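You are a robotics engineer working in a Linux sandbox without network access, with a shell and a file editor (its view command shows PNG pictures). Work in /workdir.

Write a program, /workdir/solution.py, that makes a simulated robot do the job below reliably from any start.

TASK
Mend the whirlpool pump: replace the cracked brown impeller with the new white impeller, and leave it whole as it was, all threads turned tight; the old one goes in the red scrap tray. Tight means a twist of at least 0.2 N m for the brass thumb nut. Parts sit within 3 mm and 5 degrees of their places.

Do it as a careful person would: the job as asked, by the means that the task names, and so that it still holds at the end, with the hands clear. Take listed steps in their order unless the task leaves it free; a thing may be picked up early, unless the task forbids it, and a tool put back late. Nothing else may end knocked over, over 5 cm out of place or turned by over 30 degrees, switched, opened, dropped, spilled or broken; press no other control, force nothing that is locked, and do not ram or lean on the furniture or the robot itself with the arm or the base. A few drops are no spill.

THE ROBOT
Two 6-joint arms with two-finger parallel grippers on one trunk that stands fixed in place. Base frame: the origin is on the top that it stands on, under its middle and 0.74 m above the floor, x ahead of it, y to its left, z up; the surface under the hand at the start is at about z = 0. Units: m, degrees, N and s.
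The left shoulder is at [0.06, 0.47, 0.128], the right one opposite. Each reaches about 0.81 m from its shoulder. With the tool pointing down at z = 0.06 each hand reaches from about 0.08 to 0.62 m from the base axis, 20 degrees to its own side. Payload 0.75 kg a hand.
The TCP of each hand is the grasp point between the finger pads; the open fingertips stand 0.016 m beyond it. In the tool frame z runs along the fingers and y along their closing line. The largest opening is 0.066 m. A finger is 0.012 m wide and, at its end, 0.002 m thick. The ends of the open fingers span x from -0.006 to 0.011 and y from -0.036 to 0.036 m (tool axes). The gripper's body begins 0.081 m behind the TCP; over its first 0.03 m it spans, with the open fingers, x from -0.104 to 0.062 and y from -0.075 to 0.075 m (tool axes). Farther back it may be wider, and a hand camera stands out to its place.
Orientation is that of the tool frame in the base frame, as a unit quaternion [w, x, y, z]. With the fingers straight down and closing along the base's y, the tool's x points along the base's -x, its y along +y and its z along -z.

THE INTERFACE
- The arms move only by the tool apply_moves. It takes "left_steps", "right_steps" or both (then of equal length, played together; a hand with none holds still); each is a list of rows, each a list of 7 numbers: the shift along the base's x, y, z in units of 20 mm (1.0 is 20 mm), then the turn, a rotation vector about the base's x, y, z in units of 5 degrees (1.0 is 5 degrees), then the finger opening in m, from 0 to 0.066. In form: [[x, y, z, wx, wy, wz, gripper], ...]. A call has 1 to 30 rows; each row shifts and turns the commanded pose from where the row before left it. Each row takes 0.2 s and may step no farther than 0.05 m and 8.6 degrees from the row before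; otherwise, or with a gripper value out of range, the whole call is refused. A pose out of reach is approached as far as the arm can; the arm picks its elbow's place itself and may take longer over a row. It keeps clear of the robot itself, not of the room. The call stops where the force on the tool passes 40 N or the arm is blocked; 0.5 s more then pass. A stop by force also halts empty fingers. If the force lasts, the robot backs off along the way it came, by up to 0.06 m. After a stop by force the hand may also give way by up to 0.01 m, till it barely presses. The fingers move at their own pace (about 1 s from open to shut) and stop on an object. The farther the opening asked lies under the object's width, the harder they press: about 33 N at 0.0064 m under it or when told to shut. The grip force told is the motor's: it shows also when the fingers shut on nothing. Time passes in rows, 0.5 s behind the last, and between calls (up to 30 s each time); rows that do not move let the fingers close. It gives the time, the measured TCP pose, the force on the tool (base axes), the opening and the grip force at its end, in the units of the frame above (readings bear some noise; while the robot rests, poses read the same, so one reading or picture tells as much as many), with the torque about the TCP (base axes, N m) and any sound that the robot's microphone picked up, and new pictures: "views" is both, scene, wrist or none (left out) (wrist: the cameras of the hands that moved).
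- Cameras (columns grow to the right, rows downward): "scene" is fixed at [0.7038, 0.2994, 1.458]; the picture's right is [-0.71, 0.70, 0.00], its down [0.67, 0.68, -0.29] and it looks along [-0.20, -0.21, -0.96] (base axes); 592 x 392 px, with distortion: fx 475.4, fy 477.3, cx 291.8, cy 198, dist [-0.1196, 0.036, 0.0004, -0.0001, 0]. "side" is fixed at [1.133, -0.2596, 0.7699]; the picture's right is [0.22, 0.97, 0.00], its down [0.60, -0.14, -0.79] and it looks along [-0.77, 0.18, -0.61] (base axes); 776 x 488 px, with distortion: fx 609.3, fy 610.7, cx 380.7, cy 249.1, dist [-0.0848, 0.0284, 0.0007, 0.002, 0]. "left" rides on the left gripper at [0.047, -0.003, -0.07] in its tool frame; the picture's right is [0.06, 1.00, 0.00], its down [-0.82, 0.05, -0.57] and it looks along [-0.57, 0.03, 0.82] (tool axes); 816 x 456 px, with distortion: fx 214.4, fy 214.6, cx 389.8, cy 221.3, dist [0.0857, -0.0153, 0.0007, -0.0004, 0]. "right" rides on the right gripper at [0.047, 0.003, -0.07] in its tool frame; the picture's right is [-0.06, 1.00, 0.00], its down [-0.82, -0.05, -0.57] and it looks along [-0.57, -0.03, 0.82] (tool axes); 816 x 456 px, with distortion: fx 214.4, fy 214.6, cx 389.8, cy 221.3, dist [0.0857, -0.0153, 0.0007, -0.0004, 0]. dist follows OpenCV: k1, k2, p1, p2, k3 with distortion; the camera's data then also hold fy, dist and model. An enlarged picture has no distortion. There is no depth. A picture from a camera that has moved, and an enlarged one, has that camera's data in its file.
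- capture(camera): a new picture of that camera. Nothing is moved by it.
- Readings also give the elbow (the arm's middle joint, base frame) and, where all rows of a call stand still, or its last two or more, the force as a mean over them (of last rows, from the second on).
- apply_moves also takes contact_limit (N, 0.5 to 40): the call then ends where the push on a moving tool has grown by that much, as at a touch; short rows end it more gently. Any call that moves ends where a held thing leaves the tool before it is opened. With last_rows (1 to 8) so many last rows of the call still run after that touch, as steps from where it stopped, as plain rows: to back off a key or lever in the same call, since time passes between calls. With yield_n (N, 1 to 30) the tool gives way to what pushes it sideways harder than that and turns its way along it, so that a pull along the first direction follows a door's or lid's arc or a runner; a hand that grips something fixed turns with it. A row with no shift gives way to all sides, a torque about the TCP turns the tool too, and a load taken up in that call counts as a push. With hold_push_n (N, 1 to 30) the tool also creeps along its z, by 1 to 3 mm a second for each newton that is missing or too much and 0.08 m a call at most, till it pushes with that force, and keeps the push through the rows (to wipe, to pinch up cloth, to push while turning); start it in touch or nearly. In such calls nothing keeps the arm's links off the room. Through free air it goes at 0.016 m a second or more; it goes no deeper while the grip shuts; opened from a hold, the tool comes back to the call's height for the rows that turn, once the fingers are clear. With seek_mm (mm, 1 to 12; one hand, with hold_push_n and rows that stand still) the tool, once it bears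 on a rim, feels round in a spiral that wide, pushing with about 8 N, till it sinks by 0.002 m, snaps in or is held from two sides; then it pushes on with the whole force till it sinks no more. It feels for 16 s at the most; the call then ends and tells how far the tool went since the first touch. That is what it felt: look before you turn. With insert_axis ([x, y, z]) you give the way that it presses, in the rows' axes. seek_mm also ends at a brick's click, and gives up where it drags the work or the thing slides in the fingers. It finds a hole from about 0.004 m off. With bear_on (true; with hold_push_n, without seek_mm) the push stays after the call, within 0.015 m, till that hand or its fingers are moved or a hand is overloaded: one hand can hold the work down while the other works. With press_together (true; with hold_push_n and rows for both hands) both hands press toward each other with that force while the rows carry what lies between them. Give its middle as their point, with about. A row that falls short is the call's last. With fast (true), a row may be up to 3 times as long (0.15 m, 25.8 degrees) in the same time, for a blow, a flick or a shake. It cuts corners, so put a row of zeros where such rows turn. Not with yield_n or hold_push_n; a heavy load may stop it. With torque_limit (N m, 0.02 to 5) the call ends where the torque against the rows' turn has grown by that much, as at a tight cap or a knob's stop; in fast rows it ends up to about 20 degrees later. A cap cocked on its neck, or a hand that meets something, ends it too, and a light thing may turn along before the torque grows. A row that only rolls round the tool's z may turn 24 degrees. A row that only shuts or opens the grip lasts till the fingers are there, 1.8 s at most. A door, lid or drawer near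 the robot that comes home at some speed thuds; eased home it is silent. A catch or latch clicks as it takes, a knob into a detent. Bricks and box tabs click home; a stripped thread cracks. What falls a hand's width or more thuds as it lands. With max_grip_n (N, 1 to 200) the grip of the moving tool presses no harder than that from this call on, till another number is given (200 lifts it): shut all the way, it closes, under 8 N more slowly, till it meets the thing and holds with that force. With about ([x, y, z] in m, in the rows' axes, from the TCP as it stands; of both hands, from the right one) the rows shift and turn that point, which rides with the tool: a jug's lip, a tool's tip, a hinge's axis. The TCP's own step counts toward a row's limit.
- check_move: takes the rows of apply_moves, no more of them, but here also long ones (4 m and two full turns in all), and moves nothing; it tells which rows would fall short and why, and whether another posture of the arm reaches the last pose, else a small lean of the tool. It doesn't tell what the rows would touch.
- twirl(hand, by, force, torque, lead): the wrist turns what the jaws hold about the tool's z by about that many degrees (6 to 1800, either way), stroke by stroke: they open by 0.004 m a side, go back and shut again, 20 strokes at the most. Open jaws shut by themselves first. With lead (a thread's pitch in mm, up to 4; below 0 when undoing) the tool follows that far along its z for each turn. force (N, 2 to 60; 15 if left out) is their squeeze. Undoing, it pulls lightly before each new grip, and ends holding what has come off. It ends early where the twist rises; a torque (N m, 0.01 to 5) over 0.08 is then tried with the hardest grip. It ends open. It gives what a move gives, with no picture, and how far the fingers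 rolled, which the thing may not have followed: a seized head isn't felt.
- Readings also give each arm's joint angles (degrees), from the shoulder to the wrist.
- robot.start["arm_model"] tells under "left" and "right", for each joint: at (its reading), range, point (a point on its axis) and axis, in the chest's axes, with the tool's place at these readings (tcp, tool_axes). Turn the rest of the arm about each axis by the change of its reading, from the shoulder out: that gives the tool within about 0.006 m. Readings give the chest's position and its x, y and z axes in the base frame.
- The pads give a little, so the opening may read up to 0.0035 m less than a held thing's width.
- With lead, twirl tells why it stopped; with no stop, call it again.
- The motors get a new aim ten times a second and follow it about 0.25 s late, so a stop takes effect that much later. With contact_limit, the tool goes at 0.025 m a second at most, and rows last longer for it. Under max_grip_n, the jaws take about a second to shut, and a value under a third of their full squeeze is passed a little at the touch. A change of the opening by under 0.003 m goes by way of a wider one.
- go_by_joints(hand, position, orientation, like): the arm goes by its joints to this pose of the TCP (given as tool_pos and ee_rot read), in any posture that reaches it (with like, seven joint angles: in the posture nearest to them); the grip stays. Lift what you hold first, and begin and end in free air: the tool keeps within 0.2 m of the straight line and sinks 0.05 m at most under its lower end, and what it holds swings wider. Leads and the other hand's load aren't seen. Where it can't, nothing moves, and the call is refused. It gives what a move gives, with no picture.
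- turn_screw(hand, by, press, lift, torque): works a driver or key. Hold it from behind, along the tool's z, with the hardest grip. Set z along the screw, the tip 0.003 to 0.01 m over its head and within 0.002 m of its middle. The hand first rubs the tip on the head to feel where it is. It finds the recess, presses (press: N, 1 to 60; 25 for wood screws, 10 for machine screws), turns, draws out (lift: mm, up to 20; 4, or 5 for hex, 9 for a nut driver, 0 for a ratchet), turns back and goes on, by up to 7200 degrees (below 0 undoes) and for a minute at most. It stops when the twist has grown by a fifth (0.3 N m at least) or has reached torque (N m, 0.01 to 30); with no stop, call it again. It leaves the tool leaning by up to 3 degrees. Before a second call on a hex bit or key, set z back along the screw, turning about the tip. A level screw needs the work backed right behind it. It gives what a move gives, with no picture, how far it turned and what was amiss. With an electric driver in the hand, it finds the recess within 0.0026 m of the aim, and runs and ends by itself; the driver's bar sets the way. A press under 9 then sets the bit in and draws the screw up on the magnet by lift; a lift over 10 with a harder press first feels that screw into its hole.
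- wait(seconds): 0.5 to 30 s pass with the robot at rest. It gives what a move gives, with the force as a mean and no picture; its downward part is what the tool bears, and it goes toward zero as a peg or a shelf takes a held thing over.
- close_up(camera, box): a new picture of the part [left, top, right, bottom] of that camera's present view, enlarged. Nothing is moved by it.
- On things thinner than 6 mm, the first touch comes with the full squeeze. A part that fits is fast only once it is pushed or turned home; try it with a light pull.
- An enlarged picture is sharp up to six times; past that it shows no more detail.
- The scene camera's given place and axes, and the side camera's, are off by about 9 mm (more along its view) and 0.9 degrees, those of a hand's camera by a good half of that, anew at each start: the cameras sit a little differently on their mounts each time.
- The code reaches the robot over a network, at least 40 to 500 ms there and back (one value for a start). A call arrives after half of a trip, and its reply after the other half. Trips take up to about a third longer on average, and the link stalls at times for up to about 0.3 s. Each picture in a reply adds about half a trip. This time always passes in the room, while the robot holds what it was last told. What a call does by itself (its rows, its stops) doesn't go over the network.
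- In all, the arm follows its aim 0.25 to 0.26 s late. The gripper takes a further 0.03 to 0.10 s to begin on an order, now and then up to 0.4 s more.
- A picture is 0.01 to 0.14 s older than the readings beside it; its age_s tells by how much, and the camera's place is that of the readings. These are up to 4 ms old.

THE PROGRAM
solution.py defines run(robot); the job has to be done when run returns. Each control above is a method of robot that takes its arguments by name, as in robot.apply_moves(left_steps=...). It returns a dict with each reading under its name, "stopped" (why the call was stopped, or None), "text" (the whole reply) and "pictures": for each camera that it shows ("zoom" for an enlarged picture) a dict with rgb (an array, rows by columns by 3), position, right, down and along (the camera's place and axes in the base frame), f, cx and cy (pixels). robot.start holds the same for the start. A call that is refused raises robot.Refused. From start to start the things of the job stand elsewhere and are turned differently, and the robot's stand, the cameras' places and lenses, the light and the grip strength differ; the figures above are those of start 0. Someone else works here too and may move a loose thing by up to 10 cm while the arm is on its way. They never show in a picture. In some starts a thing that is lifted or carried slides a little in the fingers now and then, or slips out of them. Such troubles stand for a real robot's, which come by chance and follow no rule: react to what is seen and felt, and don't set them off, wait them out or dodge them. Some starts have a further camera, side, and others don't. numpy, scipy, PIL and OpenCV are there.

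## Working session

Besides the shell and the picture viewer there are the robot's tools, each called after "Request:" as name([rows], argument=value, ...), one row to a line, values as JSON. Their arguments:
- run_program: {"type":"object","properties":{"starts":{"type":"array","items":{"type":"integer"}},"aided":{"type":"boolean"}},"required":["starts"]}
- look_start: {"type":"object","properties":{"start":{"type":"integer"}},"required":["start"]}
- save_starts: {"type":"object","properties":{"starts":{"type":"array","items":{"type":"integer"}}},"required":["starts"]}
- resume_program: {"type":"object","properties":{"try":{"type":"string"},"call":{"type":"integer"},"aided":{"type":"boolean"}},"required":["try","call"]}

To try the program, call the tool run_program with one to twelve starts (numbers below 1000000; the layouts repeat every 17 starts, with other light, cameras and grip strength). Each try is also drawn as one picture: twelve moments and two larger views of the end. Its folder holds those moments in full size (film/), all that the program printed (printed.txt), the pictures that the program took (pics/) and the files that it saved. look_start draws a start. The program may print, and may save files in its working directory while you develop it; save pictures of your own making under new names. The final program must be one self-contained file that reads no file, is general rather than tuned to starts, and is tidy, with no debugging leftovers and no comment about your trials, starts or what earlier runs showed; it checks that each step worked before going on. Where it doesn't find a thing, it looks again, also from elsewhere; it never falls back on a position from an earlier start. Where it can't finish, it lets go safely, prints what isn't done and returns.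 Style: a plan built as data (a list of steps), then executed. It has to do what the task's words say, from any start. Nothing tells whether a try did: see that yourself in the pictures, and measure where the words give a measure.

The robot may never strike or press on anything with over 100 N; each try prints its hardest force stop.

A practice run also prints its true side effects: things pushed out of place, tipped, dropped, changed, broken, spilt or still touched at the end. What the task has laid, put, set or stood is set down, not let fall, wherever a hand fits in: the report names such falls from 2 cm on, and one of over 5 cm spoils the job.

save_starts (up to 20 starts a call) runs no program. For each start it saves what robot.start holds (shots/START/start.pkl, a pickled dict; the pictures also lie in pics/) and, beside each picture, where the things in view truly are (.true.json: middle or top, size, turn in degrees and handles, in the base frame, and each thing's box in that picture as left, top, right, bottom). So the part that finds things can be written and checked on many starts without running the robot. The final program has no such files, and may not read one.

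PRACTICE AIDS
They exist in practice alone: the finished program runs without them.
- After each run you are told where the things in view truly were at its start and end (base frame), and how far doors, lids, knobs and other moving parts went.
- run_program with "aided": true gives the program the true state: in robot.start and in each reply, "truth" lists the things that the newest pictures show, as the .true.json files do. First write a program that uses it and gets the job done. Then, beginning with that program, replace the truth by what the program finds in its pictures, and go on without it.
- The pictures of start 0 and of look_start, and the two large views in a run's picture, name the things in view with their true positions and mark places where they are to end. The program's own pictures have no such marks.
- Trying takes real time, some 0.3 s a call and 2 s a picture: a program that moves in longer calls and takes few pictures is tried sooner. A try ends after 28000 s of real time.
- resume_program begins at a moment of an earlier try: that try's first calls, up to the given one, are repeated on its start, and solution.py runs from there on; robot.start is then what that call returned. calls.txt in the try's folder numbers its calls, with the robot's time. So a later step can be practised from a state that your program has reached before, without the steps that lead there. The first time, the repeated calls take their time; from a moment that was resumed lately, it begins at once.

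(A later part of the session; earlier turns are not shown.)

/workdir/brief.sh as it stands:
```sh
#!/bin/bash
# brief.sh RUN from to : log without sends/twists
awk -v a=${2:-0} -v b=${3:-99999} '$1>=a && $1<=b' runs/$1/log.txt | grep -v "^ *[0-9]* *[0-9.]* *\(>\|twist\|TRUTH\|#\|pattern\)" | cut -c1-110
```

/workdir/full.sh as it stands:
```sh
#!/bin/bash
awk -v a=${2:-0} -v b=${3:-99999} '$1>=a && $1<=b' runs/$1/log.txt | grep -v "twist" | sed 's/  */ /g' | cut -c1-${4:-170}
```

```bash
cd /workdir; cat t41.py t42.py; python3 t42.py 033_start178 | head -70
```

```text
import re,glob,sys
for f in sorted(glob.glob('runs/0[2-9]*/log.txt')):
    if f<'runs/'+sys.argv[1] or (len(sys.argv)>2 and f>'runs/'+sys.argv[2]): continue
    L=open(f).read().split('\n');nut=None;on=False
    for i,l in enumerate(L):
        m=re.search(r'#\d+ nut \S+ \[(\S+) (\S+) (\S+)\]',l)
        if m: nut=[float(x) for x in m.groups()]
        if re.search('UNSCREW|TIGHTEN',l):
            if on: print(head,' '.join(seq))
            on=True;seq=[];head=f[5:-8].replace('start','')+' '+l.split()[0]+' '+l.split()[2][:2]
        elif on and re.search('PICK|SCREW_ON|WITHDRAW|RECOVER',l): on=False;print(head,' '.join(seq))
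        if on:
            m=re.search(r'= stance \((\w+) .* ax\((\S+),(\S+)\) DOWN (\S+) (\S+)\)',l)
            if m: head+=f" {m.group(1)[0]} lean{(float(m.group(2))**2+float(m.group(3))**2)**.5:.0f} {m.group(4)}..{m.group(5)}:"
            m=re.search(r'>\w (\d+) p\[(\S+) (\S+) (\S+)\] y(\S+) l(\S+) lag\[(\S+) (\S+) (\S+)\].* w(\S+) g(\S+) .* T(\S+)',l)
            if m:
                n,x,y,z,_,_,_,_,lz,w,g,T=[float(v) for v in m.groups()]
                if 36<w<40 and n>1: seq.append(f"{z-7-nut[2]:.0f}")
                elif g>10 and n>3: seq.append("/")
                elif 36<w<40 : seq.append(f"({lz:.0f})")
    if on: print(head," ".join(seq))
import re,sys
last=''
for l in open(f'runs/{sys.argv[1]}/log.txt'):
    m=re.search(r'>\w (\d+) p\[(.*?)\] y(\S+) l(\S+) lag\[(.*?)\] \[(.*?)\] w(\S+) g(\S+) F\[(.*?)\]',l)
    if m: last=f"y{m.group(3)} lag[{m.group(5)}] w{m.group(7)} Fz{m.group(9).split(',')[2]}"
    m=re.search(r'PEEK (\S+) tool\[(.*?)\] world\[(.*?)\] J(.*)',l)
    if m: print(l.split()[0],last,'| tool',m.group(2),'| w',m.group(3), m.group(4).replace(' 0.0,','').replace(',','') if len(sys.argv)>2 else '')
    m=re.search(r'TRUTH.*moto ([^|]*)',l)
    if m: print('   pump',m.group(1))
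    if 'stance' in l or 'recentre' in l: print(l.strip()[:90])
   pump 301 -52 81 y-178 t0 
10   32.1  = stance (right [-0.8 -1.3 6.8] y56.1 ax(6.9,10.4) DOWN -70 70)
30 y-13 lag[0.5 -1.5 -13.0] w27.0 Fz 4.4 | tool 3.8 0.1 6.6 | w 374.6 -23.1 171.8 
   pump 303 -54 81 y-179 t0 
33 y45 lag[1.9 -2.1 -12.1] w26.3 Fz -6.9 | tool 3.4 0.1 6.4 | w 377.1 -27.1 172.4 
   pump 303 -55 81 y-180 t0 
36 y-255 lag[-1.0 -2.1 -10.3] w26.9 Fz -8.6 | tool 3.5 -0.1 8.4 | w 377.7 -27.7 172.5 
39 y-235 lag[-2.2 -2.6 -10.7] w27.1 Fz -10.1 | tool 3.4 -0.1 8.3 | w 377.6 -27.7 172.4 
42 y66 lag[-0.3 -0.4 -13.0] w38.2 Fz 5.9 | tool 4.8 -2.5 8.4 | w 377.9 -28.1 172.8 
45 y7 lag[0.6 -1.0 -15.2] w38.2 Fz -1.3 | tool 0.6 -4.7 7.5 | w 378.3 -28.2 172.2 
48 y-13 lag[0.8 -1.4 -14.9] w38.2 Fz 0.6 | tool -0.5 -4.5 8.0 | w 378.1 -28.2 172.2 
   pump 304 -55 81 y-179 t0 
51 y-14 lag[0.0 -4.4 -16.8] w26.7 Fz 1.9 | tool -0.7 -0.0 6.9 | w 378.4 -27.3 172.1 
54 y45 lag[0.2 -4.6 -16.3] w26.4 Fz -11.3 | tool -0.3 0.0 6.9 | w 378.1 -27.1 172.7 
57 y-255 lag[-0.6 -4.1 -13.8] w26.5 Fz -15.5 | tool 0.6 -0.1 8.7 | w 377.4 -27.0 173.3 
60 y-235 lag[-0.5 -4.1 -13.8] w27.1 Fz -15.4 | tool 0.9 -0.1 9.0 | w 377.8 -27.1 172.9 
63 y66 lag[-0.8 -0.8 -15.4] w37.8 Fz -2.9 | tool 3.1 -2.8 7.4 | w 378.2 -27.2 173.2 
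66 y7 lag[0.4 -1.6 -15.9] w37.8 Fz 4.2 | tool 0.2 -3.7 9.1 | w 378.6 -27.5 172.8 
69 y-13 lag[0.7 -1.1 -15.8] w37.8 Fz 0.8 | tool -1.1 -3.4 7.5 | w 378.9 -27.1 173.1 
72 y-14 lag[-0.4 -4.5 -16.4] w26.3 Fz 2.0 | tool -1.2 0.1 7.9 | w 378.6 -27.3 172.7 
   pump 304 -55 81 y-179 t0 
75 y46 lag[-0.3 -5.2 -16.9] w25.2 Fz -2.5 | tool -1.2 0.1 7.2 | w 378.1 -26.9 173.0 
78 y-255 lag[-0.1 -4.9 -14.6] w25.5 Fz -10.5 | tool -0.4 -0.1 8.8 | w 377.6 -26.9 173.6 
81 y-235 lag[0.3 -4.8 -14.7] w25.9 Fz -15.4 | tool -0.2 -0.1 8.9 | w 377.9 -27.0 173.3 
84 y66 lag[-0.5 -1.2 -15.4] w37.9 Fz 5.2 | tool 2.8 -2.4 7.6 | w 378.2 -27.2 174.1 
87 y7 lag[0.8 -0.8 -15.5] w37.9 Fz 5.3 | tool 0.5 -4.3 9.1 | w 378.7 -27.3 173.4 
90 y-14 lag[0.3 -1.2 -14.9] w37.9 Fz 3.9 | tool -0.9 -3.5 7.5 | w 378.2 -27.3 173.8 
95 y-14 lag[-0.9 0.2 -15.0] w37.9 Fz 4.7 | tool -1.6 -2.4 9.7 | w 378.6 -27.1 173.3 
95  112.2 = recentre 0.008046
98 y-14 lag[-0.9 -2.0 -15.6] w26.4 Fz 0.8 | tool -1.3 -0.2 10.0 | w 378.7 -27.1 172.8 
101 y46 lag[-0.8 -3.1 -14.8] w25.5 Fz -5.6 | tool -0.9 -0.0 10.1 | w 378.1 -27.0 173.5 
104 y-256 lag[-0.8 -3.1 -12.7] w25.6 Fz -13.8 | tool -0.5 0.0 11.5 | w 377.4 -27.0 174.1 
107 y-236 lag[-0.3 -3.3 -12.5] w26.1 Fz -14.6 | tool -0.5 0.1 12.0 | w 377.7 -27.2 173.9 
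   pump 304 -55 81 y-179 t0 
110 y67 lag[-0.3 -0.7 -13.9] w38.2 Fz 0.4 | tool 2.1 -1.2 10.1 | w 378.2 -27.6 174.0 
113 y7 lag[0.8 -1.4 -15.5] w38.2 Fz 5.8 | tool 0.4 -1.7 9.7 | w 379.0 -27.7 173.4 
116 y-13 lag[0.8 -1.8 -15.5] w38.2 Fz 4.9 | tool 0.4 -1.3 8.8 | w 378.4 -27.7 173.5 
119 y-14 lag[0.2 -2.7 -15.4] w26.4 Fz -3.9 | tool -0.1 -0.2 9.2 | w 378.6 -27.6 173.4 
122 y46 lag[0.1 -2.6 -14.7] w25.2 Fz -7.0 | tool -0.1 -0.0 9.5 | w 378.5 -27.2 173.9 
125 y-256 lag[-0.7 -2.6 -12.3] w25.7 Fz -14.6 | tool 0.3 -0.0 11.2 | w 377.7 -27.2 174.5 
128 y-235 lag[-0.4 -2.7 -12.3] w26.5 Fz -3.9 | tool 0.4 0.0 11.5 | w 378.1 -27.4 174.2 
131 y66 lag[0.7 -1.1 -15.3] w38.3 Fz 5.9 | tool 1.7 -0.5 8.1 | w 378.6 -27.6 174.5 
134 y7 lag[1.1 -1.3 -15.5] w38.3 Fz 1.0 | tool 1.0 -2.0 10.6 | w 378.8 -27.7 173.7 
   pump 304 -55 81 y-179 t0

137 y-13 lag[0.4 -1.0 -14.8] w38.3 Fz 4.3 | tool -0.7 -2.2 9.2 | w 378.9 -27.9 173.9 
140 y-13 lag[0.6 -3.0 -15.5] w26.1 Fz 5.0 | tool 0.2 -0.1 8.9 | w 378.7 -27.8 173.8 
143 y46 lag[0.4 -2.7 -15.4] w25.2 Fz -5.4 | tool 0.1 -0.0 8.7 | w 378.6 -27.5 174.2 
146 y-256 lag[-0.5 -2.6 -12.8] w25.7 Fz -14.7 | tool 0.3 -0.1 10.5 | w 377.9 -27.3 175.0 
149 y-235 lag[-0.5 -2.7 -12.8] w26.0 Fz -13.3 | tool 0.3 0.0 10.4 | w 377.9 -27.5 175.0 
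152 y66 lag[0.6 -1.5 -15.7] w38.4 Fz 5.2 | tool 1.6 -0.6 7.5 | w 378.5 -28.1 174.5 
155 y7 lag[-0.1 -1.4 -15.2] w38.4 Fz -3.8 | tool -0.2 -1.9 10.4 | w 378.8 -27.6 174.3 
158 y-13 lag[0.0 -1.5 -12.8] w38.4 Fz -3.2 | tool -0.5 -1.7 10.3 | w 378.6 -27.8 174.5 
   pump 304 -55 81 y-179 t0

163 y-13 lag[-0.5 -1.2 -13.2] w38.4 Fz -3.4 | tool -0.6 -1.6 11.0 | w 378.8 -28.1 174.2 
163  156.5 = recentre 0.008809
```

```bash
cd /workdir; ./full.sh 032_start172 254 470 190 | grep -v "^[0-9 .]*#.*pump" | head -230 | cut -c1-175
```

```text
 254 466.6 #44 nut 0.83 [268.7 211.3 -1.2] y-59.8 ax(0.5,0.2)
 254 466.6 UNSCREW third nut
 254 466.6 SET_ROUND third nut 1
 254 466.6 = stance (right [-0.2 -0.3 7.0] y55.7 ax(1.4,2.1) DOWN -130 160)
 255 475.9 >l 16 p[299.8 470.9 332.2] y-0 l14 lag[1.5 1.0 0.4] [-0.7 0.8 0. ] w46.4 g0 F[1.8, 0.5, -5.9] T0.04 
 256 484.1 >r 23 p[345.4 -54.6 226.9] y-75 l-0 lag[-1.1 -4.4 0.6] [-1.2 -0.2 -0.2] w46.0 g0 F[-11.5, -17.6, -8.5] T0.05 
 257 484.1 TRUTH tray 546 -201 7 y124 t0 | leaf 428 -406 133 y140 t0
 257 484.1 #46 nut 0.88 [358.1 -37.9 142.3] y-15.9 ax(-1.6,-1.5)
 257 484.1 = see_pump [-73.2 -26.8 6.6] y-160.0 ax(0.2,0.1)
 258 488.9 >r 7 p[356.4 -39.5 203.0] y-74 l0 lag[-0.9 -1.7 1.5] [-1.3 -0.4 -0.2] w46.0 g0 F[-11.5, -16.9, -9.2] T0.00 
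 259 491.3 >r 7 p[355.1 -39.6 211.8] y-74 l-2 lag[-1.8 -0.8 4.7] [-0.7 -0.9 -0.1] w46.0 g0 F[1.1, 2.2, 5.0] T0.00 
 260 491.3 TRUTH moto 277 -17 81 y147 t0
 261 491.3 #47 nut 0.87 [355.8 -39.1 141.0] y-15.9 ax(0.1,0.0)
 262 493.5 >r 3 p[356.9 -38.9 178.8] y-74 l-1 lag[0.0 -0.1 -8.0] [-1.8 -0. -0. ] w46.0 g0 F[11.2, 16.9, 4.9] T-0.03 
 263 494.5 >r 1 p[356.9 -39.0 178.8] y-74 l-1 lag[0.0 -0.2 -7.2] [-1.8 -0. -0. ] w46.0 g0 F[11.1, 16.8, 6.1] T-0.03 
 264 494.5 TRUTH tray 63 200 15 y169 t0
 265 494.5 #48 nut 0.86 [356.1 -39.4 140.5] y-15.9 ax(0.2,0.3)
 265 494.5 LOOSEN
 266 497.4 >r 5 p[356.6 -38.5 177.8] y-7 l0 lag[-0.3 0.3 -11.5] [-0.8 0.3 -0.3] w37.7 g0 F[14.8, 20.9, 6.7] T-0.01 
 267 499.1 >r 4 p[356.8 -40.1 183.0] y38 l2 lag[-0.1 -1.3 -10.1] [-0.6 1.2 -0.3] w37.7 g0 F[-3.7, -4.2, -6.7] T-0.04 
 268 501.9 >r 8 p[356.0 -40.2 183.8] y73 l2 lag[-0.9 -1.4 -9.3] [-0.9 1.7 -0.5] w25.1 g33 F[-11.8, -17.1, -11.0] T-0.07 
 269 503.9 >r 5 p[359.1 -40.7 178.7] y11 l1 lag[2.2 -1.9 -11.7] [-0.7 0.9 0.1] w38.1 g0 F[14.5, 21.0, 6.2] T0.02 
 270 505.7 >r 5 p[357.6 -40.4 178.3] y-53 l-1 lag[0.7 -1.6 -9.6] [-1.5 -0. 0. ] w38.1 g0 F[1.4, -0.5, -3.2] T-0.03 
 271 507.2 >r 3 p[356.9 -42.0 180.9] y-74 l-1 lag[0.0 -3.2 -7.2] [-1.9 0. 0.2] w38.1 g0 F[-4.5, -6.7, -5.2] T0.03 
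 272 511.2 >r 15 p[355.1 -44.8 182.6] y-145 l1 lag[-1.8 -6.0 -5.5] [-3.4 1.6 -0.7] w25.3 g33 F[2.2, 2.3, 8.7] T0.02 
 273 513.2 >r 5 p[356.0 -40.2 183.7] y-211 l1 lag[-0.9 -1.4 -3.2] [-1.7 1.7 0.5] w38.2 g0 F[7.4, 10.8, 6.7] T-0.02 
 274 514.9 >r 5 p[357.4 -39.3 178.6] y83 l2 lag[0.5 -0.5 -11.1] [-1. 2.2 0.5] w38.2 g0 F[15.1, 21.9, 6.6] T0.03 
 275 516.9 >r 5 p[358.9 -40.7 182.7] y15 l1 lag[2.0 -1.9 -10.9] [-0.7 1.1 -0.1] w38.2 g0 F[10.3, 14.7, 3.4] T0.04 
 276 518.7 >r 5 p[357.7 -41.6 177.4] y-52 l-1 lag[0.8 -2.8 -10.9] [-1.7 0.2 0.2] w38.2 g0 F[-1.3, -2.0, -5.0] T0.01 
 277 520.1 >r 3 p[356.9 -42.1 181.6] y-74 l-1 lag[0.0 -3.3 -7.3] [-1.9 0.1 0.2] w38.2 g0 F[-4.8, -7.2, -5.1] T0.03 
 278 524.1 >r 15 p[358.2 -41.8 183.3] y-145 l-0 lag[1.3 -3.0 -5.6] [-2.6 1. -0.8] w25.0 g33 F[-6.5, -9.8, -0.5] T-0.02 
 279 526.5 >r 5 p[356.4 -39.4 180.1] y-210 l1 lag[-0.5 -0.6 -4.9] [-1.9 1.6 0.6] w37.9 g0 F[5.6, 8.3, 3.1] T-0.02 
 280 528.3 >r 5 p[357.8 -39.5 179.3] y82 l2 lag[0.9 -0.7 -11.2] [-1.3 2.1 0.5] w37.9 g0 F[15.4, 22.4, 6.1] T0.03 
 281 530.0 >r 5 p[358.5 -40.3 182.1] y15 l1 lag[1.6 -1.5 -11.6] [-0.5 1. 0.1] w37.9 g0 F[15.2, 21.6, 5.6] T-0.02 
 282 531.8 >r 5 p[357.2 -40.9 180.1] y-52 l-1 lag[0.3 -2.1 -9.0] [-1.6 0.2 0. ] w37.9 g0 F[-3.8, -6.6, -5.7] T0.04 
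 283 533.2 >r 3 p[357.3 -41.0 180.4] y-74 l-1 lag[0.4 -2.2 -7.3] [-1.6 0.1 0.1] w37.9 g0 F[2.7, 3.5, -0.4] T-0.00 
 284 533.2 TRUTH moto 278 -19 81 y146 t0 | cove 279 -19 167 y146 t0 | nut 112 -178 19 y-117 t0 | nut 354 -38 162 y38 t0 | impe 278 -19 155 y146 t0
 285 533.2 #49 nut 0.83 [356.7 -43.1 141.9] y-15.9 ax(0.5,0.2)
 286 536.1 >r 1 p[357.3 -41.4 180.9] y-74 l-1 lag[0.8 -1.1 -8.2] [-1.8 0.1 0.1] w37.9 g0 F[6.7, 10.1, 1.0] T-0.00 
 286 536.1 = recentre 0.007408
 287 540.1 >r 15 p[358.7 -43.3 182.3] y-145 l-0 lag[2.2 -3.0 -6.8] [-2.4 1.1 -0.9] w25.2 g33 F[12.5, 17.6, 8.8] T0.02 
 288 542.5 >r 5 p[355.8 -41.4 180.4] y-210 l1 lag[-0.7 -1.1 -6.7] [-2. 1.8 0.6] w37.9 g0 F[4.3, 6.6, 1.5] T-0.04 
 289 544.3 >r 5 p[357.5 -40.9 182.8] y82 l2 lag[1.0 -0.6 -9.9] [-1. 2. 0.5] w37.9 g0 F[14.0, 19.9, 6.2] T-0.00 
 290 546.1 >r 5 p[358.0 -41.8 181.8] y15 l1 lag[1.5 -1.5 -11.8] [-0.6 1.1 0.3] w37.9 g0 F[7.4, 9.7, 0.3] T0.00 
 291 547.9 >r 5 p[357.1 -43.5 179.9] y-52 l-1 lag[0.6 -3.2 -10.8] [-1.7 0.2 0.1] w37.9 g0 F[0.3, 0.3, -4.7] T0.02 
 292 549.3 >r 3 p[357.4 -43.4 186.9] y-74 l-1 lag[0.9 -3.1 -3.9] [-1.7 -0.3 0.1] w37.9 g0 F[-5.1, -7.6, -4.1] T0.05 
 293 550.5 >r 2 p[357.6 -43.0 181.3] y-74 l-1 lag[1.1 -2.7 -5.4] [-1.8 -0.2 -0.2] w37.9 g0 F[10.4, 15.1, 6.3] T0.03 
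 294 554.5 >r 15 p[358.4 -43.4 182.1] y-145 l-1 lag[1.9 -3.1 -4.6] [-2.5 0.9 -0.9] w25.1 g33 F[-6.3, -10.2, -3.8] T-0.05 
 295 556.9 >r 5 p[355.1 -41.8 182.2] y-211 l1 lag[-1.4 -1.5 -5.1] [-2.1 1.8 0.5] w37.9 g0 F[-5.7, -9.4, -5.3] T-0.03 
 296 558.6 >r 5 p[356.1 -41.5 180.2] y83 l2 lag[-0.4 -1.2 -11.7] [-1.3 2.3 0.7] w37.9 g0 F[14.4, 21.5, 5.5] T-0.01 
 297 560.4 >r 5 p[358.5 -42.3 181.7] y15 l1 lag[2.0 -2.0 -12.1] [-0.7 1. 0.1] w37.9 g0 F[14.5, 20.9, 6.1] T0.02 
 298 562.2 >r 5 p[357.7 -42.9 178.6] y-52 l-1 lag[1.2 -2.6 -10.5] [-1.4 0.1 0.2] w37.9 g0 F[3.4, 5.6, -2.1] T0.02 
 299 563.6 >r 3 p[357.4 -43.3 185.0] y-74 l-1 lag[0.9 -3.0 -4.8] [-1.8 -0.2 0.1] w37.9 g0 F[-6.6, -10.5, -7.2] T0.02 
 300 563.6 TRUTH moto 279 -20 81 y145 t0 | cove 279 -20 167 y145 t0 | impe 404 173 16 y73 t0 | nut 354 -40 163 y-106 t0 | impe 279 -20 155 y145 t0
 301 563.6 #50 nut 0.83 [357.3 -44.6 143.0] y-15.9 ax(0.2,0.4)
 302 566.3 >r 1 p[357.0 -43.3 185.8] y-74 l-1 lag[0.6 -2.1 -5.1] [-1.7 -0.3 0.1] w37.9 g0 F[2.2, 3.6, 0.7] T0.06 
 302 566.3 = recentre 0.00855
 303 570.3 >r 15 p[357.9 -44.0 187.2] y-145 l-1 lag[1.5 -2.8 -3.7] [-2.3 1. -0.8] w25.4 g34 F[-4.1, -6.2, 0.4] T-0.02 
 304 572.7 >r 5 p[356.7 -42.7 184.3] y-210 l1 lag[0.3 -1.5 -4.6] [-1.8 1.7 0.7] w38.3 g0 F[8.0, 12.2, 4.6] T-0.06 
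 305 574.5 >r 5 p[357.1 -41.5 182.1] y82 l2 lag[0.7 -0.3 -11.9] [-1.1 2.1 0.3] w38.3 g0 F[14.8, 22.1, 6.6] T0.03 
 306 576.2 >r 5 p[358.6 -43.3 184.1] y15 l1 lag[2.2 -2.1 -11.8] [-0.7 1. -0. ] w38.3 g0 F[14.7, 20.3, 5.7] T0.06 
 307 578.0 >r 5 p[356.7 -44.0 178.8] y-51 l-1 lag[0.3 -2.8 -11.1] [-1.7 0.3 0.4] w38.3 g0 F[-0.3, -0.7, -5.6] T0.03 
 308 579.4 >r 3 p[356.9 -44.8 184.2] y-74 l-1 lag[0.5 -3.6 -6.9] [-1.8 -0. 0.1] w38.3 g0 F[-1.8, -1.4, -2.5] T0.02 
 309 583.5 >r 15 p[356.8 -44.3 185.6] y-145 l-0 lag[0.4 -3.1 -5.5] [-2.7 1.2 -0.7] w25.0 g33 F[1.6, 1.1, 0.3] T-0.05 
 310 585.5 >r 5 p[356.7 -42.0 182.1] y-211 l1 lag[0.3 -0.8 -6.1] [-1.9 1.7 0.3] w38.2 g0 F[1.4, 3.5, -0.4] T-0.01 
 311 587.2 >r 5 p[357.1 -41.0 184.1] y83 l2 lag[0.7 0.2 -11.0] [-1.1 2.1 0.6] w38.2 g0 F[12.4, 17.7, 3.9] T-0.05 
 312 589.0 >r 5 p[358.4 -42.7 185.6] y15 l1 lag[2.0 -1.5 -10.8] [-0.7 1. 0.1] w38.2 g0 F[13.1, 17.2, 4.2] T0.01 
 313 590.8 >r 5 p[356.9 -43.8 179.9] y-52 l-1 lag[0.5 -2.6 -10.9] [-1.7 0.2 0. ] w38.2 g0 F[-0.2, -1.9, -5.6] T-0.01 
 314 592.1 >r 3 p[357.1 -44.7 186.1] y-74 l-1 lag[0.7 -3.5 -5.4] [-1.9 -0. 0.2] w38.2 g0 F[-4.9, -8.2, -6.2] T0.02 
 315 592.1 TRUTH nut 354 -40 165 y111 t0 | nut 266 210 19 y-164 t0
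 316 592.1 #51 nut 0.85 [357.2 -44.8 145.0] y-15.9 ax(0.5,0.4)
 317 594.8 >r 1 p[356.1 -44.2 188.9] y-74 l-1 lag[-0.5 -2.9 -4.6] [-1.8 -0.1 -0. ] w38.2 g0 F[-7.8, -12.4, -7.0] T0.05 
 317 594.8 = recentre 0.01057
 318 599.0 >r 15 p[357.0 -44.5 191.2] y-145 l-1 lag[0.4 -3.2 -2.3] [-2.2 0.9 -0.9] w25.1 g33 F[4.2, 6.3, 5.2] T-0.04 
 319 600.9 >r 5 p[355.4 -42.0 189.7] y-211 l1 lag[-1.2 -0.7 -0.0] [-1.6 1.5 0.5] w38.0 g0 F[-0.1, 2.1, 2.4] T-0.05 
 320 602.8 >r 5 p[356.2 -41.5 181.0] y82 l2 lag[-0.4 -0.2 -11.4] [-1. 2. 0.5] w38.0 g0 F[14.1, 18.8, 5.3] T0.00 
 321 604.6 >r 5 p[358.5 -42.4 187.1] y15 l1 lag[1.9 -1.1 -11.4] [-0.8 0.9 0.2] w38.0 g0 F[14.5, 21.6, 7.4] T0.06 
 322 606.4 >r 5 p[357.3 -43.0 182.3] y-52 l-1 lag[0.7 -1.7 -9.8] [-1.6 0.3 0. ] w38.0 g0 F[2.1, 2.4, -2.8] T0.02 
 323 607.8 >r 3 p[357.0 -43.9 184.2] y-74 l-1 lag[0.4 -2.6 -7.7] [-2. -0.1 0.1] w38.0 g0 F[-4.7, -7.2, -6.7] T0.00 
 324 612.4 >r 15 p[357.1 -45.6 190.7] y-145 l-1 lag[0.5 -4.3 -1.2] [-2.4 0.9 -0.6] w25.1 g34 F[-12.9, -20.2, -8.3] T0.06 
 325 614.4 >r 5 p[356.3 -42.0 186.6] y-210 l1 lag[-0.3 -0.7 -1.5] [-1.5 1.5 0.7] w38.3 g0 F[5.0, 7.8, 5.5] T-0.02 
 326 616.3 >r 5 p[356.6 -41.6 184.9] y82 l2 lag[-0.0 -0.3 -9.1] [-1. 1.9 0.5] w38.3 g0 F[13.9, 20.3, 5.8] T0.00 
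 327 618.1 >r 5 p[358.1 -42.9 187.1] y15 l1 lag[1.5 -1.6 -11.4] [-0.5 0.9 0.2] w38.3 g0 F[14.9, 19.4, 6.0] T0.01 
 328 620.0 >r 5 p[357.0 -43.9 186.6] y-52 l-1 lag[0.4 -2.6 -7.1] [-1.5 0.1 0. ] w38.3 g0 F[-2.7, -3.6, -3.7] T-0.00 
 329 621.6 >r 3 p[357.0 -44.1 184.1] y-74 l-1 lag[0.4 -2.8 -6.2] [-1.6 -0.1 -0. ] w38.3 g0 F[1.3, 0.3, -2.4] T0.04 
 330 621.6 TRUTH nut 354 -40 166 y-33 t0 | tray 546 -201 7 y124 t0 | leaf 428 -406 133 y140 t0
 331 621.6 #52 nut 0.83 [357.5 -44.4 146.1] y-15.9 ax(0.1,0.4)
 332 624.6 >r 1 p[356.8 -44.4 185.7] y-74 l-1 lag[-0.1 -2.9 -5.7] [-1.7 -0. -0. ] w38.3 g0 F[-7.4, -9.9, -6.5] T0.00 
 332 624.6 = recentre 0.01166
 333 627.1 >r 15 p[344.7 -39.2 186.7] y19 l0 lag[0.0 0.0 0.0] [0. 0. 0.] w0.0 g25 F[-10.7, -15.3, -7.8] T-0.02 stopped in row 8 (right hand): the held thing left the tool; the
 333 627.1 !!TROUBLE the right arm was stopped in row 8 (right hand): the held thing left the tool; the commanded pose is now the measured one
 333 627.1 RECOVER
 334 628.7 >r 1 p[344.2 -37.9 186.4] y19 l0 lag[-0.5 1.3 -0.3] [ 0.1 -0.1 -0.5] w45.3 g0 F[3.4, 6.3, 3.1] T0.00 
 335 630.5 >r 5 p[341.4 -42.4 227.1] y19 l0 lag[0.4 2.3 -4.6] [-0.2 0.1 -0.3] w45.3 g0 F[-5.2, -9.0, -8.0] T0.02 
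 335 630.5 UNSCREW third nut
 335 630.5 SET_ROUND third nut 1
 335 630.5 = stance (right [0.0 0.0 7.0] y0.0 ax(0.0,0.0) DOWN -130 160)
 336 639.2 >r 19 p[348.6 -55.8 236.2] y-75 l2 lag[-0.0 1.3 5.1] [-1.5 -0.9 -0.1] w45.3 g0 F[-1.4, -1.4, 3.3] T-0.02 
 337 639.2 TRUTH moto 285 -20 81 y149 t0 | cove 286 -19 167 y149 t0 | nut 362 -34 166 y-91 t0 | impe 285 -20 155 y149 t0 | tray 63 200 15 y169 t0
 337 639.2 #54 nut 0.88 [366.1 -39.4 146.8] y-13.8 ax(0.1,0.2)
 337 639.2 = see_pump [-73.0 -26.7 12.3] y-160.0 ax(-0.2,0.0)
 338 644.2 >r 7 p[358.9 -49.2 212.2] y-75 l1 lag[-0.7 0.9 3.0] [-1.8 -0.7 -0.3] w45.3 g0 F[-10.4, -14.9, -6.7] T0.01 
 339 646.6 >r 7 p[359.9 -47.7 213.1] y-75 l-0 lag[-1.2 0.4 2.3] [-1.7 -0.5 -0.4] w45.3 g0 F[-13.1, -18.3, -9.2] T-0.05 
 340 646.6 TRUTH nut 112 -178 19 y-117 t0
 341 646.6 #55 nut 0.86 [365.6 -38.8 146.7] y-13.8 ax(-0.0,0.2)
 342 649.8 >r 7 p[359.1 -46.3 217.7] y-75 l-1 lag[-1.4 1.7 6.2] [-0.9 -0.9 -0.3] w45.3 g0 F[1.6, 1.5, 4.8] T0.02 
 343 652.2 >r 7 p[360.3 -47.9 211.8] y-75 l0 lag[-0.3 1.3 4.3] [-1.4 -0.9 -0.6] w45.3 g0 F[-6.3, -8.1, -2.2] T-0.03 
 345 652.2 #56 nut 0.73 [365.6 -38.1 147.2] y-13.8 ax(0.1,-0.2)
 346 655.4 >r 7 p[358.4 -46.4 213.8] y-74 l-0 lag[-1.2 2.1 3.9] [-1.2 -0.6 -0.2] w45.3 g0 F[0.8, 2.3, 4.1] T0.01 
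 347 657.8 >r 7 p[359.9 -48.1 216.0] y-75 l0 lag[-0.6 1.2 5.7] [-1.3 -0.8 -0.5] w45.3 g0 F[0.8, 1.9, 5.0] T-0.00 
 349 657.8 #57 nut 0.86 [365.7 -38.7 147.3] y-13.8 ax(-0.2,0.2)
 350 661.0 >r 7 p[358.7 -46.7 211.1] y-75 l0 lag[-1.5 1.5 2.5] [-1.5 -0.5 -0.2] w45.3 g0 F[-9.9, -12.9, -5.9] T-0.03 
 351 663.5 >r 7 p[360.1 -47.7 216.5] y-75 l-0 lag[-0.5 1.4 4.6] [-1.4 -0.7 -0.3] w45.3 g0 F[1.5, 3.2, 4.5] T0.03 
 353 663.5 #58 nut 0.86 [365.5 -38.4 147.2] y-13.8 ax(-0.1,0.2)
 354 665.5 >r 2 p[361.0 -47.0 183.8] y-75 l1 lag[0.4 2.1 -8.7] [-2.6 0.1 -0.3] w45.3 g0 F[15.1, 22.5, 7.6] T0.02 
 355 666.5 >r 1 p[361.0 -47.1 184.0] y-75 l1 lag[0.4 2.0 -8.5] [-2.6 0.1 -0.3] w45.3 g0 F[15.1, 21.9, 6.7] T0.05 
 357 666.5 #59 nut 0.81 [365.6 -38.9 146.4] y-13.8 ax(0.1,0.3)
 358 669.2 >r 5 p[352.6 -58.9 228.8] y-75 l1 lag[1.7 3.7 -11.7] [-2.7 0.3 -0.5] w45.3 g0 F[4.9, 8.6, -1.0] T0.02 
 359 671.4 >r 7 p[360.1 -46.4 210.2] y-75 l0 lag[-0.6 1.5 1.4] [-1.8 -0.5 -0.4] w45.3 g0 F[-12.9, -18.0, -8.8] T-0.04 
 360 673.7 >r 7 p[359.8 -45.4 215.6] y-75 l-0 lag[-0.7 2.8 3.6] [-1.3 -0.9 -0.7] w45.3 g0 F[-1.1, -0.5, 2.3] T-0.03 
 362 673.7 #60 nut 0.86 [365.4 -37.9 147.1] y-13.8 ax(-0.1,-0.5)
 363 677.0 >r 7 p[358.7 -47.8 217.3] y-75 l-0 lag[-1.2 1.8 6.9] [-0.9 -1. -0.5] w45.3 g0 F[1.3, 2.4, 4.5] T0.05 
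 364 679.4 >r 7 p[360.4 -47.6 210.8] y-75 l1 lag[0.2 1.3 3.6] [-1.6 -0.9 -0.6] w45.3 g0 F[-8.1, -11.2, -4.2] T0.02 
 366 679.4 #61 nut 0.84 [365.8 -38.1 147.4] y-13.8 ax(0.1,-0.4)
 367 682.6 >r 7 p[359.2 -46.7 216.4] y-75 l-0 lag[-0.3 1.5 5.7] [-1.2 -0.9 -0.4] w45.3 g0 F[0.7, 1.6, 4.8] T0.01 
 368 685.0 >r 7 p[359.6 -46.9 212.4] y-75 l0 lag[-0.4 1.6 3.7] [-1.3 -0.8 -0.3] w45.3 g0 F[3.2, 4.4, 4.6] T0.01 
 370 685.0 #62 nut 0.85 [365.1 -38.4 147.6] y-13.8 ax(-0.1,-0.4)
 371 688.5 >r 7 p[359.9 -47.0 214.0] y-75 l-0 lag[0.5 1.9 3.1] [-1.2 -0.8 -0.4] w45.3 g0 F[5.0, 5.9, 5.5] T0.01 
 372 690.8 >r 7 p[358.0 -47.6 213.6] y-75 l0 lag[-0.5 1.4 2.2] [-1.5 -0.6 -0.5] w45.3 g0 F[-13.1, -17.5, -8.4] T0.05 
 374 690.8 #63 nut 0.85 [365.2 -38.0 147.6] y-13.8 ax(0.3,-0.4)
 375 692.9 >r 2 p[360.1 -46.2 183.8] y-75 l1 lag[1.6 2.8 -10.2] [-2.7 0.2 -0.5] w45.3 g0 F[15.2, 22.8, 6.5] T0.03 
 376 693.8 >r 1 p[360.2 -46.3 183.9] y-75 l1 lag[1.7 2.7 -10.1] [-2.7 0.2 -0.5] w45.3 g0 F[16.1, 21.8, 7.0] T-0.05 
 378 693.8 #64 nut 0.80 [365.7 -39.1 146.5] y-13.8 ax(0.1,0.3)
 379 696.6 >r 5 p[351.2 -59.1 229.6] y-75 l1 lag[3.0 4.4 -12.4] [-2.8 0.4 -0.5] w45.3 g0 F[3.6, 5.8, -3.2] T0.03 
 380 698.8 >r 7 p[360.8 -46.7 214.2] y-75 l0 lag[0.5 1.9 2.9] [-1.7 -0.6 -0.4] w45.3 g0 F[-11.5, -16.6, -9.1] T-0.05 
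 381 701.2 >r 7 p[360.8 -45.7 213.6] y-75 l-0 lag[0.3 1.9 3.0] [-1.6 -0.7 -0.5] w45.3 g0 F[-9.2, -11.7, -5.3] T0.01 
 383 701.2 #65 nut 0.84 [365.7 -38.1 147.1] y-13.8 ax(-0.0,-0.4)
 384 704.6 >r 7 p[359.5 -46.5 214.0] y-75 l-0 lag[-0.2 1.6 2.9] [-1.4 -0.8 -0.3] w45.3 g0 F[-11.1, -15.2, -7.2] T-0.01 
 385 707.0 >r 7 p[359.7 -47.3 213.9] y-75 l0 lag[0.3 1.6 2.6] [-1.5 -0.7 -0.1] w45.3 g0 F[-11.3, -14.5, -7.7] T-0.02 
 387 707.0 #66 nut 0.85 [365.7 -38.3 147.1] y-13.8 ax(-0.1,-0.0)
 388 710.2 >r 7 p[359.1 -46.6 216.0] y-75 l-0 lag[-0.3 1.8 4.5] [-1.4 -0.9 -0.2] w45.3 g0 F[-6.0, -8.0, -1.6] T0.07 
 389 712.6 >r 7 p[359.8 -46.8 212.8] y-75 l0 lag[-0.2 1.6 3.2] [-1.7 -0.7 -0.3] w45.3 g0 F[-2.4, -2.8, -0.6] T0.05 
 391 712.6 #67 nut 0.84 [365.7 -38.2 147.1] y-13.8 ax(-0.1,-0.5)
 392 715.9 >r 7 p[360.4 -46.4 217.6] y-75 l-0 lag[0.1 1.5 6.6] [-1.1 -1.1 -0.4] w45.3 g0 F[2.2, 4.7, 5.5] T0.02 
 393 718.3 >r 7 p[359.8 -46.4 210.9] y-75 l0 lag[0.2 1.9 3.4] [-1.5 -0.8 -0.5] w45.3 g0 F[3.4, 5.9, 5.5] T0.01 
 395 718.3 #68 nut 0.85 [365.8 -38.4 147.2] y-13.8 ax(-0.2,-0.4)
 396 720.3 >r 2 p[361.0 -45.1 181.4] y-75 l1 lag[1.4 3.2 -10.1] [-2.6 -0. -0.4] w45.3 g0 F[16.1, 24.0, 7.3] T0.01 
 397 721.4 >r 1 p[361.0 -45.2 181.8] y-75 l1 lag[1.4 3.1 -9.7] [-2.6 -0. -0.4] w45.3 g0 F[15.9, 23.3, 7.0] T0.02 
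 399 721.4 #69 nut 0.82 [365.6 -39.0 146.5] y-13.8 ax(0.3,0.2)
 400 724.2 >r 5 p[351.9 -58.4 227.1] y-75 l1 lag[3.0 4.9 -12.4] [-2.9 0.2 -0.4] w45.3 g0 F[0.2, 2.9, -5.2] T-0.01 
 400 724.2 !!TROUBLE the fingers do not get round the third nut
 400 724.2 RECOVER
 401 725.4 >r 1 p[351.6 -58.7 229.0] y-75 l1 lag[2.7 4.6 -10.5] [-2.7 0.1 -0.4] w60.3 g0 F[6.8, 9.9, 0.1] T0.05 
 402 727.1 >r 5 p[334.7 -82.8 277.3] y-75 l1 lag[3.6 5.5 -7.2] [-2.6 -0. -0.5] w60.3 g0 F[6.9, 11.2, 2.7] T0.08 
 402 727.1 UNSCREW third nut
 402 727.1 SET_ROUND third nut 1
 402 727.1 = stance (right [-0.2 -0.2 7.0] y54.7 ax(1.4,2.0) DOWN -125 160)
 403 732.4 >r 7 p[356.9 -52.7 237.1] y-71 l0 lag[0.9 0.1 5.6] [-1.4 -0.8 -0.6] w45.9 g0 F[2.3, 2.4, 5.7] T0.02 
 404 732.4 #71 nut 0.93 [365.2 -38.5 147.0] y-13.7 ax(-0.0,-0.1)
 404 732.4 = see_pump [-73.2 -26.8 12.3] y-160.0 ax(0.2,0.1)
 405 737.0 >r 7 p[363.9 -39.0 215.2] y-70 l-2 lag[-0.9 2.3 4.6] [-1.2 -0.9 -0.3] w45.9 g0 F[2.8, 4.4, 5.6] T-0.01 
 406 739.6 >r 7 p[364.2 -40.1 213.6] y-70 l-2 lag[-1.1 1.8 3.7] [-1.3 -0.7 -0.3] w45.9 g0 F[-3.9, -4.5, 0.9] T0.03 
 408 739.6 #72 nut 0.87 [365.4 -38.2 146.3] y-13.7 ax(-0.3,-0.2)
 409 743.0 >r 7 p[365.5 -39.6 211.4] y-71 l-1 lag[0.2 1.8 2.0] [-1.6 -0.6 -0.4] w45.9 g0 F[-13.8, -17.2, -9.5] T-0.00 
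 410 745.3 >r 7 p[364.7 -38.9 212.8] y-70 l-1 lag[-0.1 2.2 2.2] [-1.7 -0.6 -0.4] w45.9 g0 F[-12.5, -18.2, -9.8] T-0.02 
 412 745.3 #73 nut 0.88 [365.5 -38.2 146.5] y-13.7 ax(-0.1,-0.0)
 413 747.5 >r 2 p[366.2 -37.1 183.4] y-70 l-1 lag[1.4 4.0 -9.6] [-2.6 0. -0.4] w45.9 g0 F[16.5, 22.9, 7.6] T-0.00 
 414 748.4 >r 1 p[366.2 -37.1 183.8] y-70 l-1 lag[1.4 4.0 -9.2] [-2.6 0. -0.4] w45.9 g0 F[15.5, 23.1, 6.5] T0.01 
 416 748.4 #74 nut 0.86 [365.1 -38.7 145.9] y-13.7 ax(0.0,0.0)
 417 753.5 >r 15 p[366.8 -40.4 191.2] y-146 l-0 lag[2.0 0.7 0.6] [-2.4 1. -1. ] w25.4 g33 F[4.7, 6.0, 5.1] T-0.02 
 418 755.5 >r 5 p[366.1 -39.1 192.3] y-210 l2 lag[1.3 2.0 -0.3] [-1.6 2.2 0.2] w38.0 g0 F[6.7, 9.7, 5.1] T-0.05 
 419 757.3 >r 5 p[366.3 -38.4 183.1] y84 l3 lag[1.5 2.7 -9.7] [-0.6 2.2 0. ] w38.0 g0 F[15.9, 23.4, 6.4] T-0.03 
 420 759.2 >r 5 p[368.4 -39.6 186.6] y17 l1 lag[3.6 1.5 -10.2] [-0.4 0.6 -0.4] w38.0 g0 F[16.3, 22.2, 7.1] T0.04 
 421 761.0 >r 5 p[366.9 -40.2 183.9] y-48 l-1 lag[2.1 0.9 -7.9] [-1.6 -0.3 -0.3] w38.0 g0 F[-0.5, 0.1, -5.0] T0.03 
 422 762.6 >r 3 p[366.4 -41.6 192.7] y-70 l-1 lag[1.6 -0.5 1.3] [-1.7 -0.6 -0.4] w38.0 g0 F[-2.6, -4.3, -0.5] T0.05 
 423 763.7 >r 2 p[367.2 -40.3 185.1] y-70 l-1 lag[2.4 0.8 -0.8] [-1.7 -0.6 -0.4] w38.0 g0 F[7.5, 11.5, 5.6] T-0.01 
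 424 766.5 >r 15 p[358.5 -39.6 185.2] y38 l1 lag[0.0 0.0 0.0] [0. 0. 0.] w0.0 g25 F[3.6, 5.7, 3.4] T0.00 stopped in row 9 (right hand): the held thing left the tool; the comma
 424 766.5 !!TROUBLE the right arm was stopped in row 9 (right hand): the held thing left the tool; the commanded pose is now the measured one
 424 766.5 RECOVER
 425 768.1 >r 1 p[358.2 -39.2 183.9] y38 l1 lag[-0.3 0.4 -1.3] [-0.1 -0. 0. ] w45.1 g0 F[4.3, 6.6, 2.4] T0.05 
 426 769.8 >r 5 p[352.1 -48.6 217.4] y38 l0 lag[1.2 1.7 -12.8] [-1.1 0.6 0.1] w45.2 g0 F[1.0, 2.0, -5.8] T0.02 
 426 769.8 UNSCREW third nut
 426 769.8 SET_ROUND third nut 1
 426 769.8 = stance (right [-0.2 -0.2 7.0] y54.7 ax(1.4,2.0) DOWN -125 160)
 427 777.9 >r 21 p[354.8 -51.6 234.9] y-70 l0 lag[-0.8 0.6 4.0] [-1.8 -0.2 0. ] w45.2 g0 F[3.8, 4.6, 5.9] T0.04 
 428 777.9 TRUTH moto 296 -18 81 y155 t0 | cove 297 -17 167 y156 t0 | nut 374 -24 166 y-174 t0 | impe 296 -18 155 y155 t0
 428 777.9 #76 nut 0.93 [377.9 -30.6 146.7] y-8.0 ax(0.3,-0.3)
 428 777.9 = see_pump [-73.2 -26.8 11.5] y-160.0 ax(-0.2,0.2)
 429 782.7 >r 7 p[367.1 -43.4 217.3] y-70 l-2 lag[-2.4 1.6 6.0] [-1.4 -0.5 0.2] w45.2 g0 F[2.1, 3.9, 5.9] T0.03 
 430 784.9 >r 7 p[368.4 -43.0 210.7] y-70 l-1 lag[-3.3 1.4 3.0] [-1.9 -0.1 0.1] w45.2 g0 F[-13.3, -18.0, -9.3] T0.03 
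 431 784.9 TRUTH impe 404 173 16 y73 t0
 432 784.9 #77 nut 0.84 [377.7 -29.4 146.5] y-8.0 ax(-0.2,0.1)
 433 788.2 >r 7 p[369.9 -42.0 213.4] y-70 l-2 lag[-1.7 1.4 2.9] [-1.6 -0.4 0.2] w45.2 g0 F[-9.8, -13.2, -6.8] T-0.00 
 434 790.6 >r 7 p[367.5 -42.2 216.1] y-70 l-1 lag[-2.2 1.6 5.6] [-1.6 -0.5 0.2] w45.2 g0 F[-4.1, -5.3, -1.1] T0.02 
 435 790.6 TRUTH nut 266 210 19 y-164 t0
 436 790.6 #78 nut 0.84 [377.3 -29.1 146.7] y-8.0 ax(-0.0,-0.0)
 437 793.8 >r 7 p[368.0 -41.9 213.9] y-70 l-2 lag[-2.6 1.2 5.8] [-1.3 -0.4 0.4] w45.2 g0 F[-1.6, -0.8, 2.6] T-0.04 
 438 796.2 >r 7 p[368.5 -41.9 213.7] y-71 l-1 lag[-1.6 1.9 5.8] [-1.4 -0.6 0.2] w45.2 g0 F[-1.1, -1.3, 3.4] T0.01 
 440 796.2 #79 nut 0.85 [377.6 -29.2 146.7] y-8.0 ax(0.0,0.1)
 441 799.6 >r 7 p[367.3 -40.9 211.2] y-70 l-1 lag[-2.7 2.6 3.2] [-1.8 -0.2 0. ] w45.2 g0 F[-11.6, -15.2, -7.5] T-0.01 
 442 802.0 >r 7 p[368.6 -41.8 213.8] y-70 l-2 lag[-2.8 2.1 3.3] [-1.5 -0.2 0.2] w45.2 g0 F[4.4, 6.7, 6.7] T-0.02 
 444 802.0 #80 nut 0.84 [377.5 -29.5 146.8] y-8.0 ax(0.1,0.1)
 445 804.0 >r 2 p[369.9 -40.5 198.1] y-70 l-2 lag[-1.5 3.4 5.6] [-1.3 -0.4 0.4] w44.9 g0 F[10.4, 14.1, 15.1] T-0.02 
 446 805.2 >r 2 p[369.6 -41.0 197.2] y-70 l-3 lag[-1.8 2.9 19.1] [ 0.2 -1.4 0.3] w44.8 g0 F[6.2, 8.1, 20.7] T0.03 
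 448 805.2 #81 nut 0.77 [377.4 -29.5 146.2] y-8.0 ax(0.2,-0.0)
 449 808.0 >r 5 p[365.1 -48.0 221.3] y-70 l-1 lag[-1.1 3.0 -4.8] [-2.2 0.3 0.4] w45.2 g0 F[-5.8, -8.3, -6.9] T0.01 
 449 808.0 !!TROUBLE the fingers do not get round the third nut
 449 808.0 RECOVER
 450 809.1 >r 1 p[364.9 -48.4 223.2] y-70 l-1 lag[-1.3 2.6 -2.9] [-2.2 0.3 0.4] w60.0 g0 F[-7.9, -11.5, -8.8] T0.01 
 451 811.0 >r 5 p[350.1 -69.2 261.0] y-70 l-1 lag[1.0 5.2 -10.1] [-2.8 0.7 0.4] w60.0 g0 F[7.8, 9.1, 1.4] T-0.00 
 451 811.0 UNSCREW third nut
 451 811.0 SET_ROUND third nut 1
 451 811.0 = stance (right [-0.5 -0.7 6.9] y54.2 ax(4.4,6.1) DOWN -120 160)
 452 815.8 >r 6 p[366.7 -40.5 232.7] y-66 l-2 lag[-2.9 0.3 1.5] [-1.8 -0.1 0.1] w46.2 g0 F[6.4, 7.0, 5.8] T0.02 
 453 815.8 #83 nut 0.93 [377.5 -29.3 148.1] y-7.5 ax(-0.4,-0.1)
 453 815.8 = see_pump [-73.2 -26.7 12.0] y-160.0 ax(-0.1,-0.0)
 454 820.4 >r 7 p[376.9 -30.3 215.9] y-66 l-4 lag[-2.2 2.1 4.3] [-1.2 -0.4 -0.2] w46.2 g0 F[3.0, 4.0, 6.1] T-0.02 
 456 820.4 #84 nut 0.89 [376.7 -28.8 146.1] y-7.5 ax(0.0,0.2)
 457 822.5 >r 2 p[377.4 -29.6 181.0] y-66 l-3 lag[-1.7 2.8 -10.9] [-2.6 0.6 -0.1] w46.2 g0 F[6.1, 7.6, -1.0] T-0.01 
 458 823.5 >r 1 p[377.3 -29.9 181.3] y-66 l-3 lag[-1.8 2.5 -10.6] [-2.6 0.6 -0.1] w46.2 g0 F[3.7, 4.4, -2.0] T-0.04 
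 460 823.5 #85 nut 0.84 [376.9 -29.0 145.5] y-7.5 ax(0.4,0.0)
 461 828.5 >r 15 p[378.8 -32.0 191.5] y-146 l-5 lag[-0.3 0.4 1.1] [-2. 1.7 -0.1] w25.2 g33 F[-2.1, -2.8, 0.4] T0.02 
 462 830.9 >r 5 p[378.7 -30.3 185.4] y-210 l1 lag[-0.4 2.1 -6.6] [-1.5 2.3 0.7] w38.1 g0 F[4.0, 6.8, 1.0] T0.00 heard: thud
 463 832.7 >r 5 p[379.5 -30.0 185.7] y85 l7 lag[0.4 2.4 -10.1] [-0.6 1.7 0.8] w38.1 g0 F[16.2, 22.5, 7.7] T-0.00 
 464 834.5 >r 5 p[379.6 -30.3 184.8] y21 l6 lag[0.5 2.1 -10.7] [-0.8 0.3 0.6] w38.1 g0 F[15.6, 20.6, 6.6] T0.01 
 465 836.3 >r 5 p[379.2 -32.7 190.5] y-44 l-1 lag[0.1 -0.3 -1.6] [-1.7 -0.4 0.2] w38.1 g0 F[-2.6, -3.6, -1.4] T0.01 
 466 837.6 >r 3 p[379.2 -32.6 186.7] y-66 l-3 lag[0.1 -0.2 0.0] [-2. -0.3 0.2] w38.1 g0 F[-5.6, -9.0, -4.8] T0.00 
 467 841.8 >r 15 p[378.8 -33.3 188.5] y-146 l-5 lag[-0.3 -0.9 1.8] [-2. 1.5 -0.4] w0.1 g24 F[-12.5, -17.6, -7.5] T0.06 
 467 841.8 !!TROUBLE the fingers have no nut between them
 467 841.8 RECOVER
```

```bash
cd /workdir; for r in 032_start178 032_start179; do echo $r; ./brief.sh $r | grep -B6 "TROUBLE" | cut -c1-100; done; grep -l "left the tool" runs/0[2-3]*/log.txt; head -5 runs/032_start172/calls.txt; sed -n 330,336p runs/032_start172/calls.txt | cut -c1-200
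```

```text
032_start178
 254  401.8 UNSCREW third nut
 254  401.8  SET_ROUND third nut 1
 254  401.8   = stance (right [-0.7 -1.0 6.9] y55.6 ax(5.6,8.2) DOWN -90 160)
 256  411.5   = see_pump [-73.4 -26.5 5.5] y-160.0 ax(-0.1,-0.2)
 264  420.3  LOOSEN
 282  450.5  = recentre 0.007934
 283  452.6  !!TROUBLE the right arm was stopped in row 6 (right hand): the held thing left the tool
032_start179
 254  476.5   = stance (right [0.0 0.0 7.0] y0.0 ax(0.0,0.0) DOWN -105 160)
 257  490.4   = see_pump [-73.6 -26.3 4.6] y-160.0 ax(0.0,0.4)
 265  500.8  LOOSEN
 285  539.9  = recentre 0.008185
 298  565.5  = recentre 0.009844
 311  591.6  = recentre 0.01104
 317  606.9  !!TROUBLE the fingers have no nut between them
 317  606.9 RECOVER
 319  610.4 UNSCREW third nut
 319  610.4  SET_ROUND third nut 1
 319  610.4   = stance (right [0.0 0.0 7.0] y0.0 ax(0.0,0.0) DOWN -105 160)
 322  623.5   = see_pump [-73.8 -26.1 9.2] y-160.0 ax(-0.0,-0.2)
 343  661.9  = recentre 0.01215
 349  677.6  !!TROUBLE the fingers have no nut between them
 349  677.6 RECOVER
 351  681.0 UNSCREW third nut
 351  681.0  SET_ROUND third nut 1
 351  681.0   = stance (right [0.0 0.0 7.0] y0.0 ax(0.0,0.0) DOWN -110 160)
 354  694.3   !!TROUBLE the third nut is not in its place on the pump
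runs/021_start0/log.txt
runs/022_start0/log.txt
runs/029_start158/log.txt
runs/032_start172/log.txt
runs/032_start178/log.txt
1 5.1 s apply_moves
2 6.8 s apply_moves
3 12.9 s apply_moves
4 13.2 s capture
5 23.5 s apply_moves
330 621.9 s capture
331 622.5 s close_up
332 624.6 s apply_moves
333 627.1 s apply_moves
334 628.7 s apply_moves
335 630.5 s apply_moves
336 639.2 s apply_moves
```

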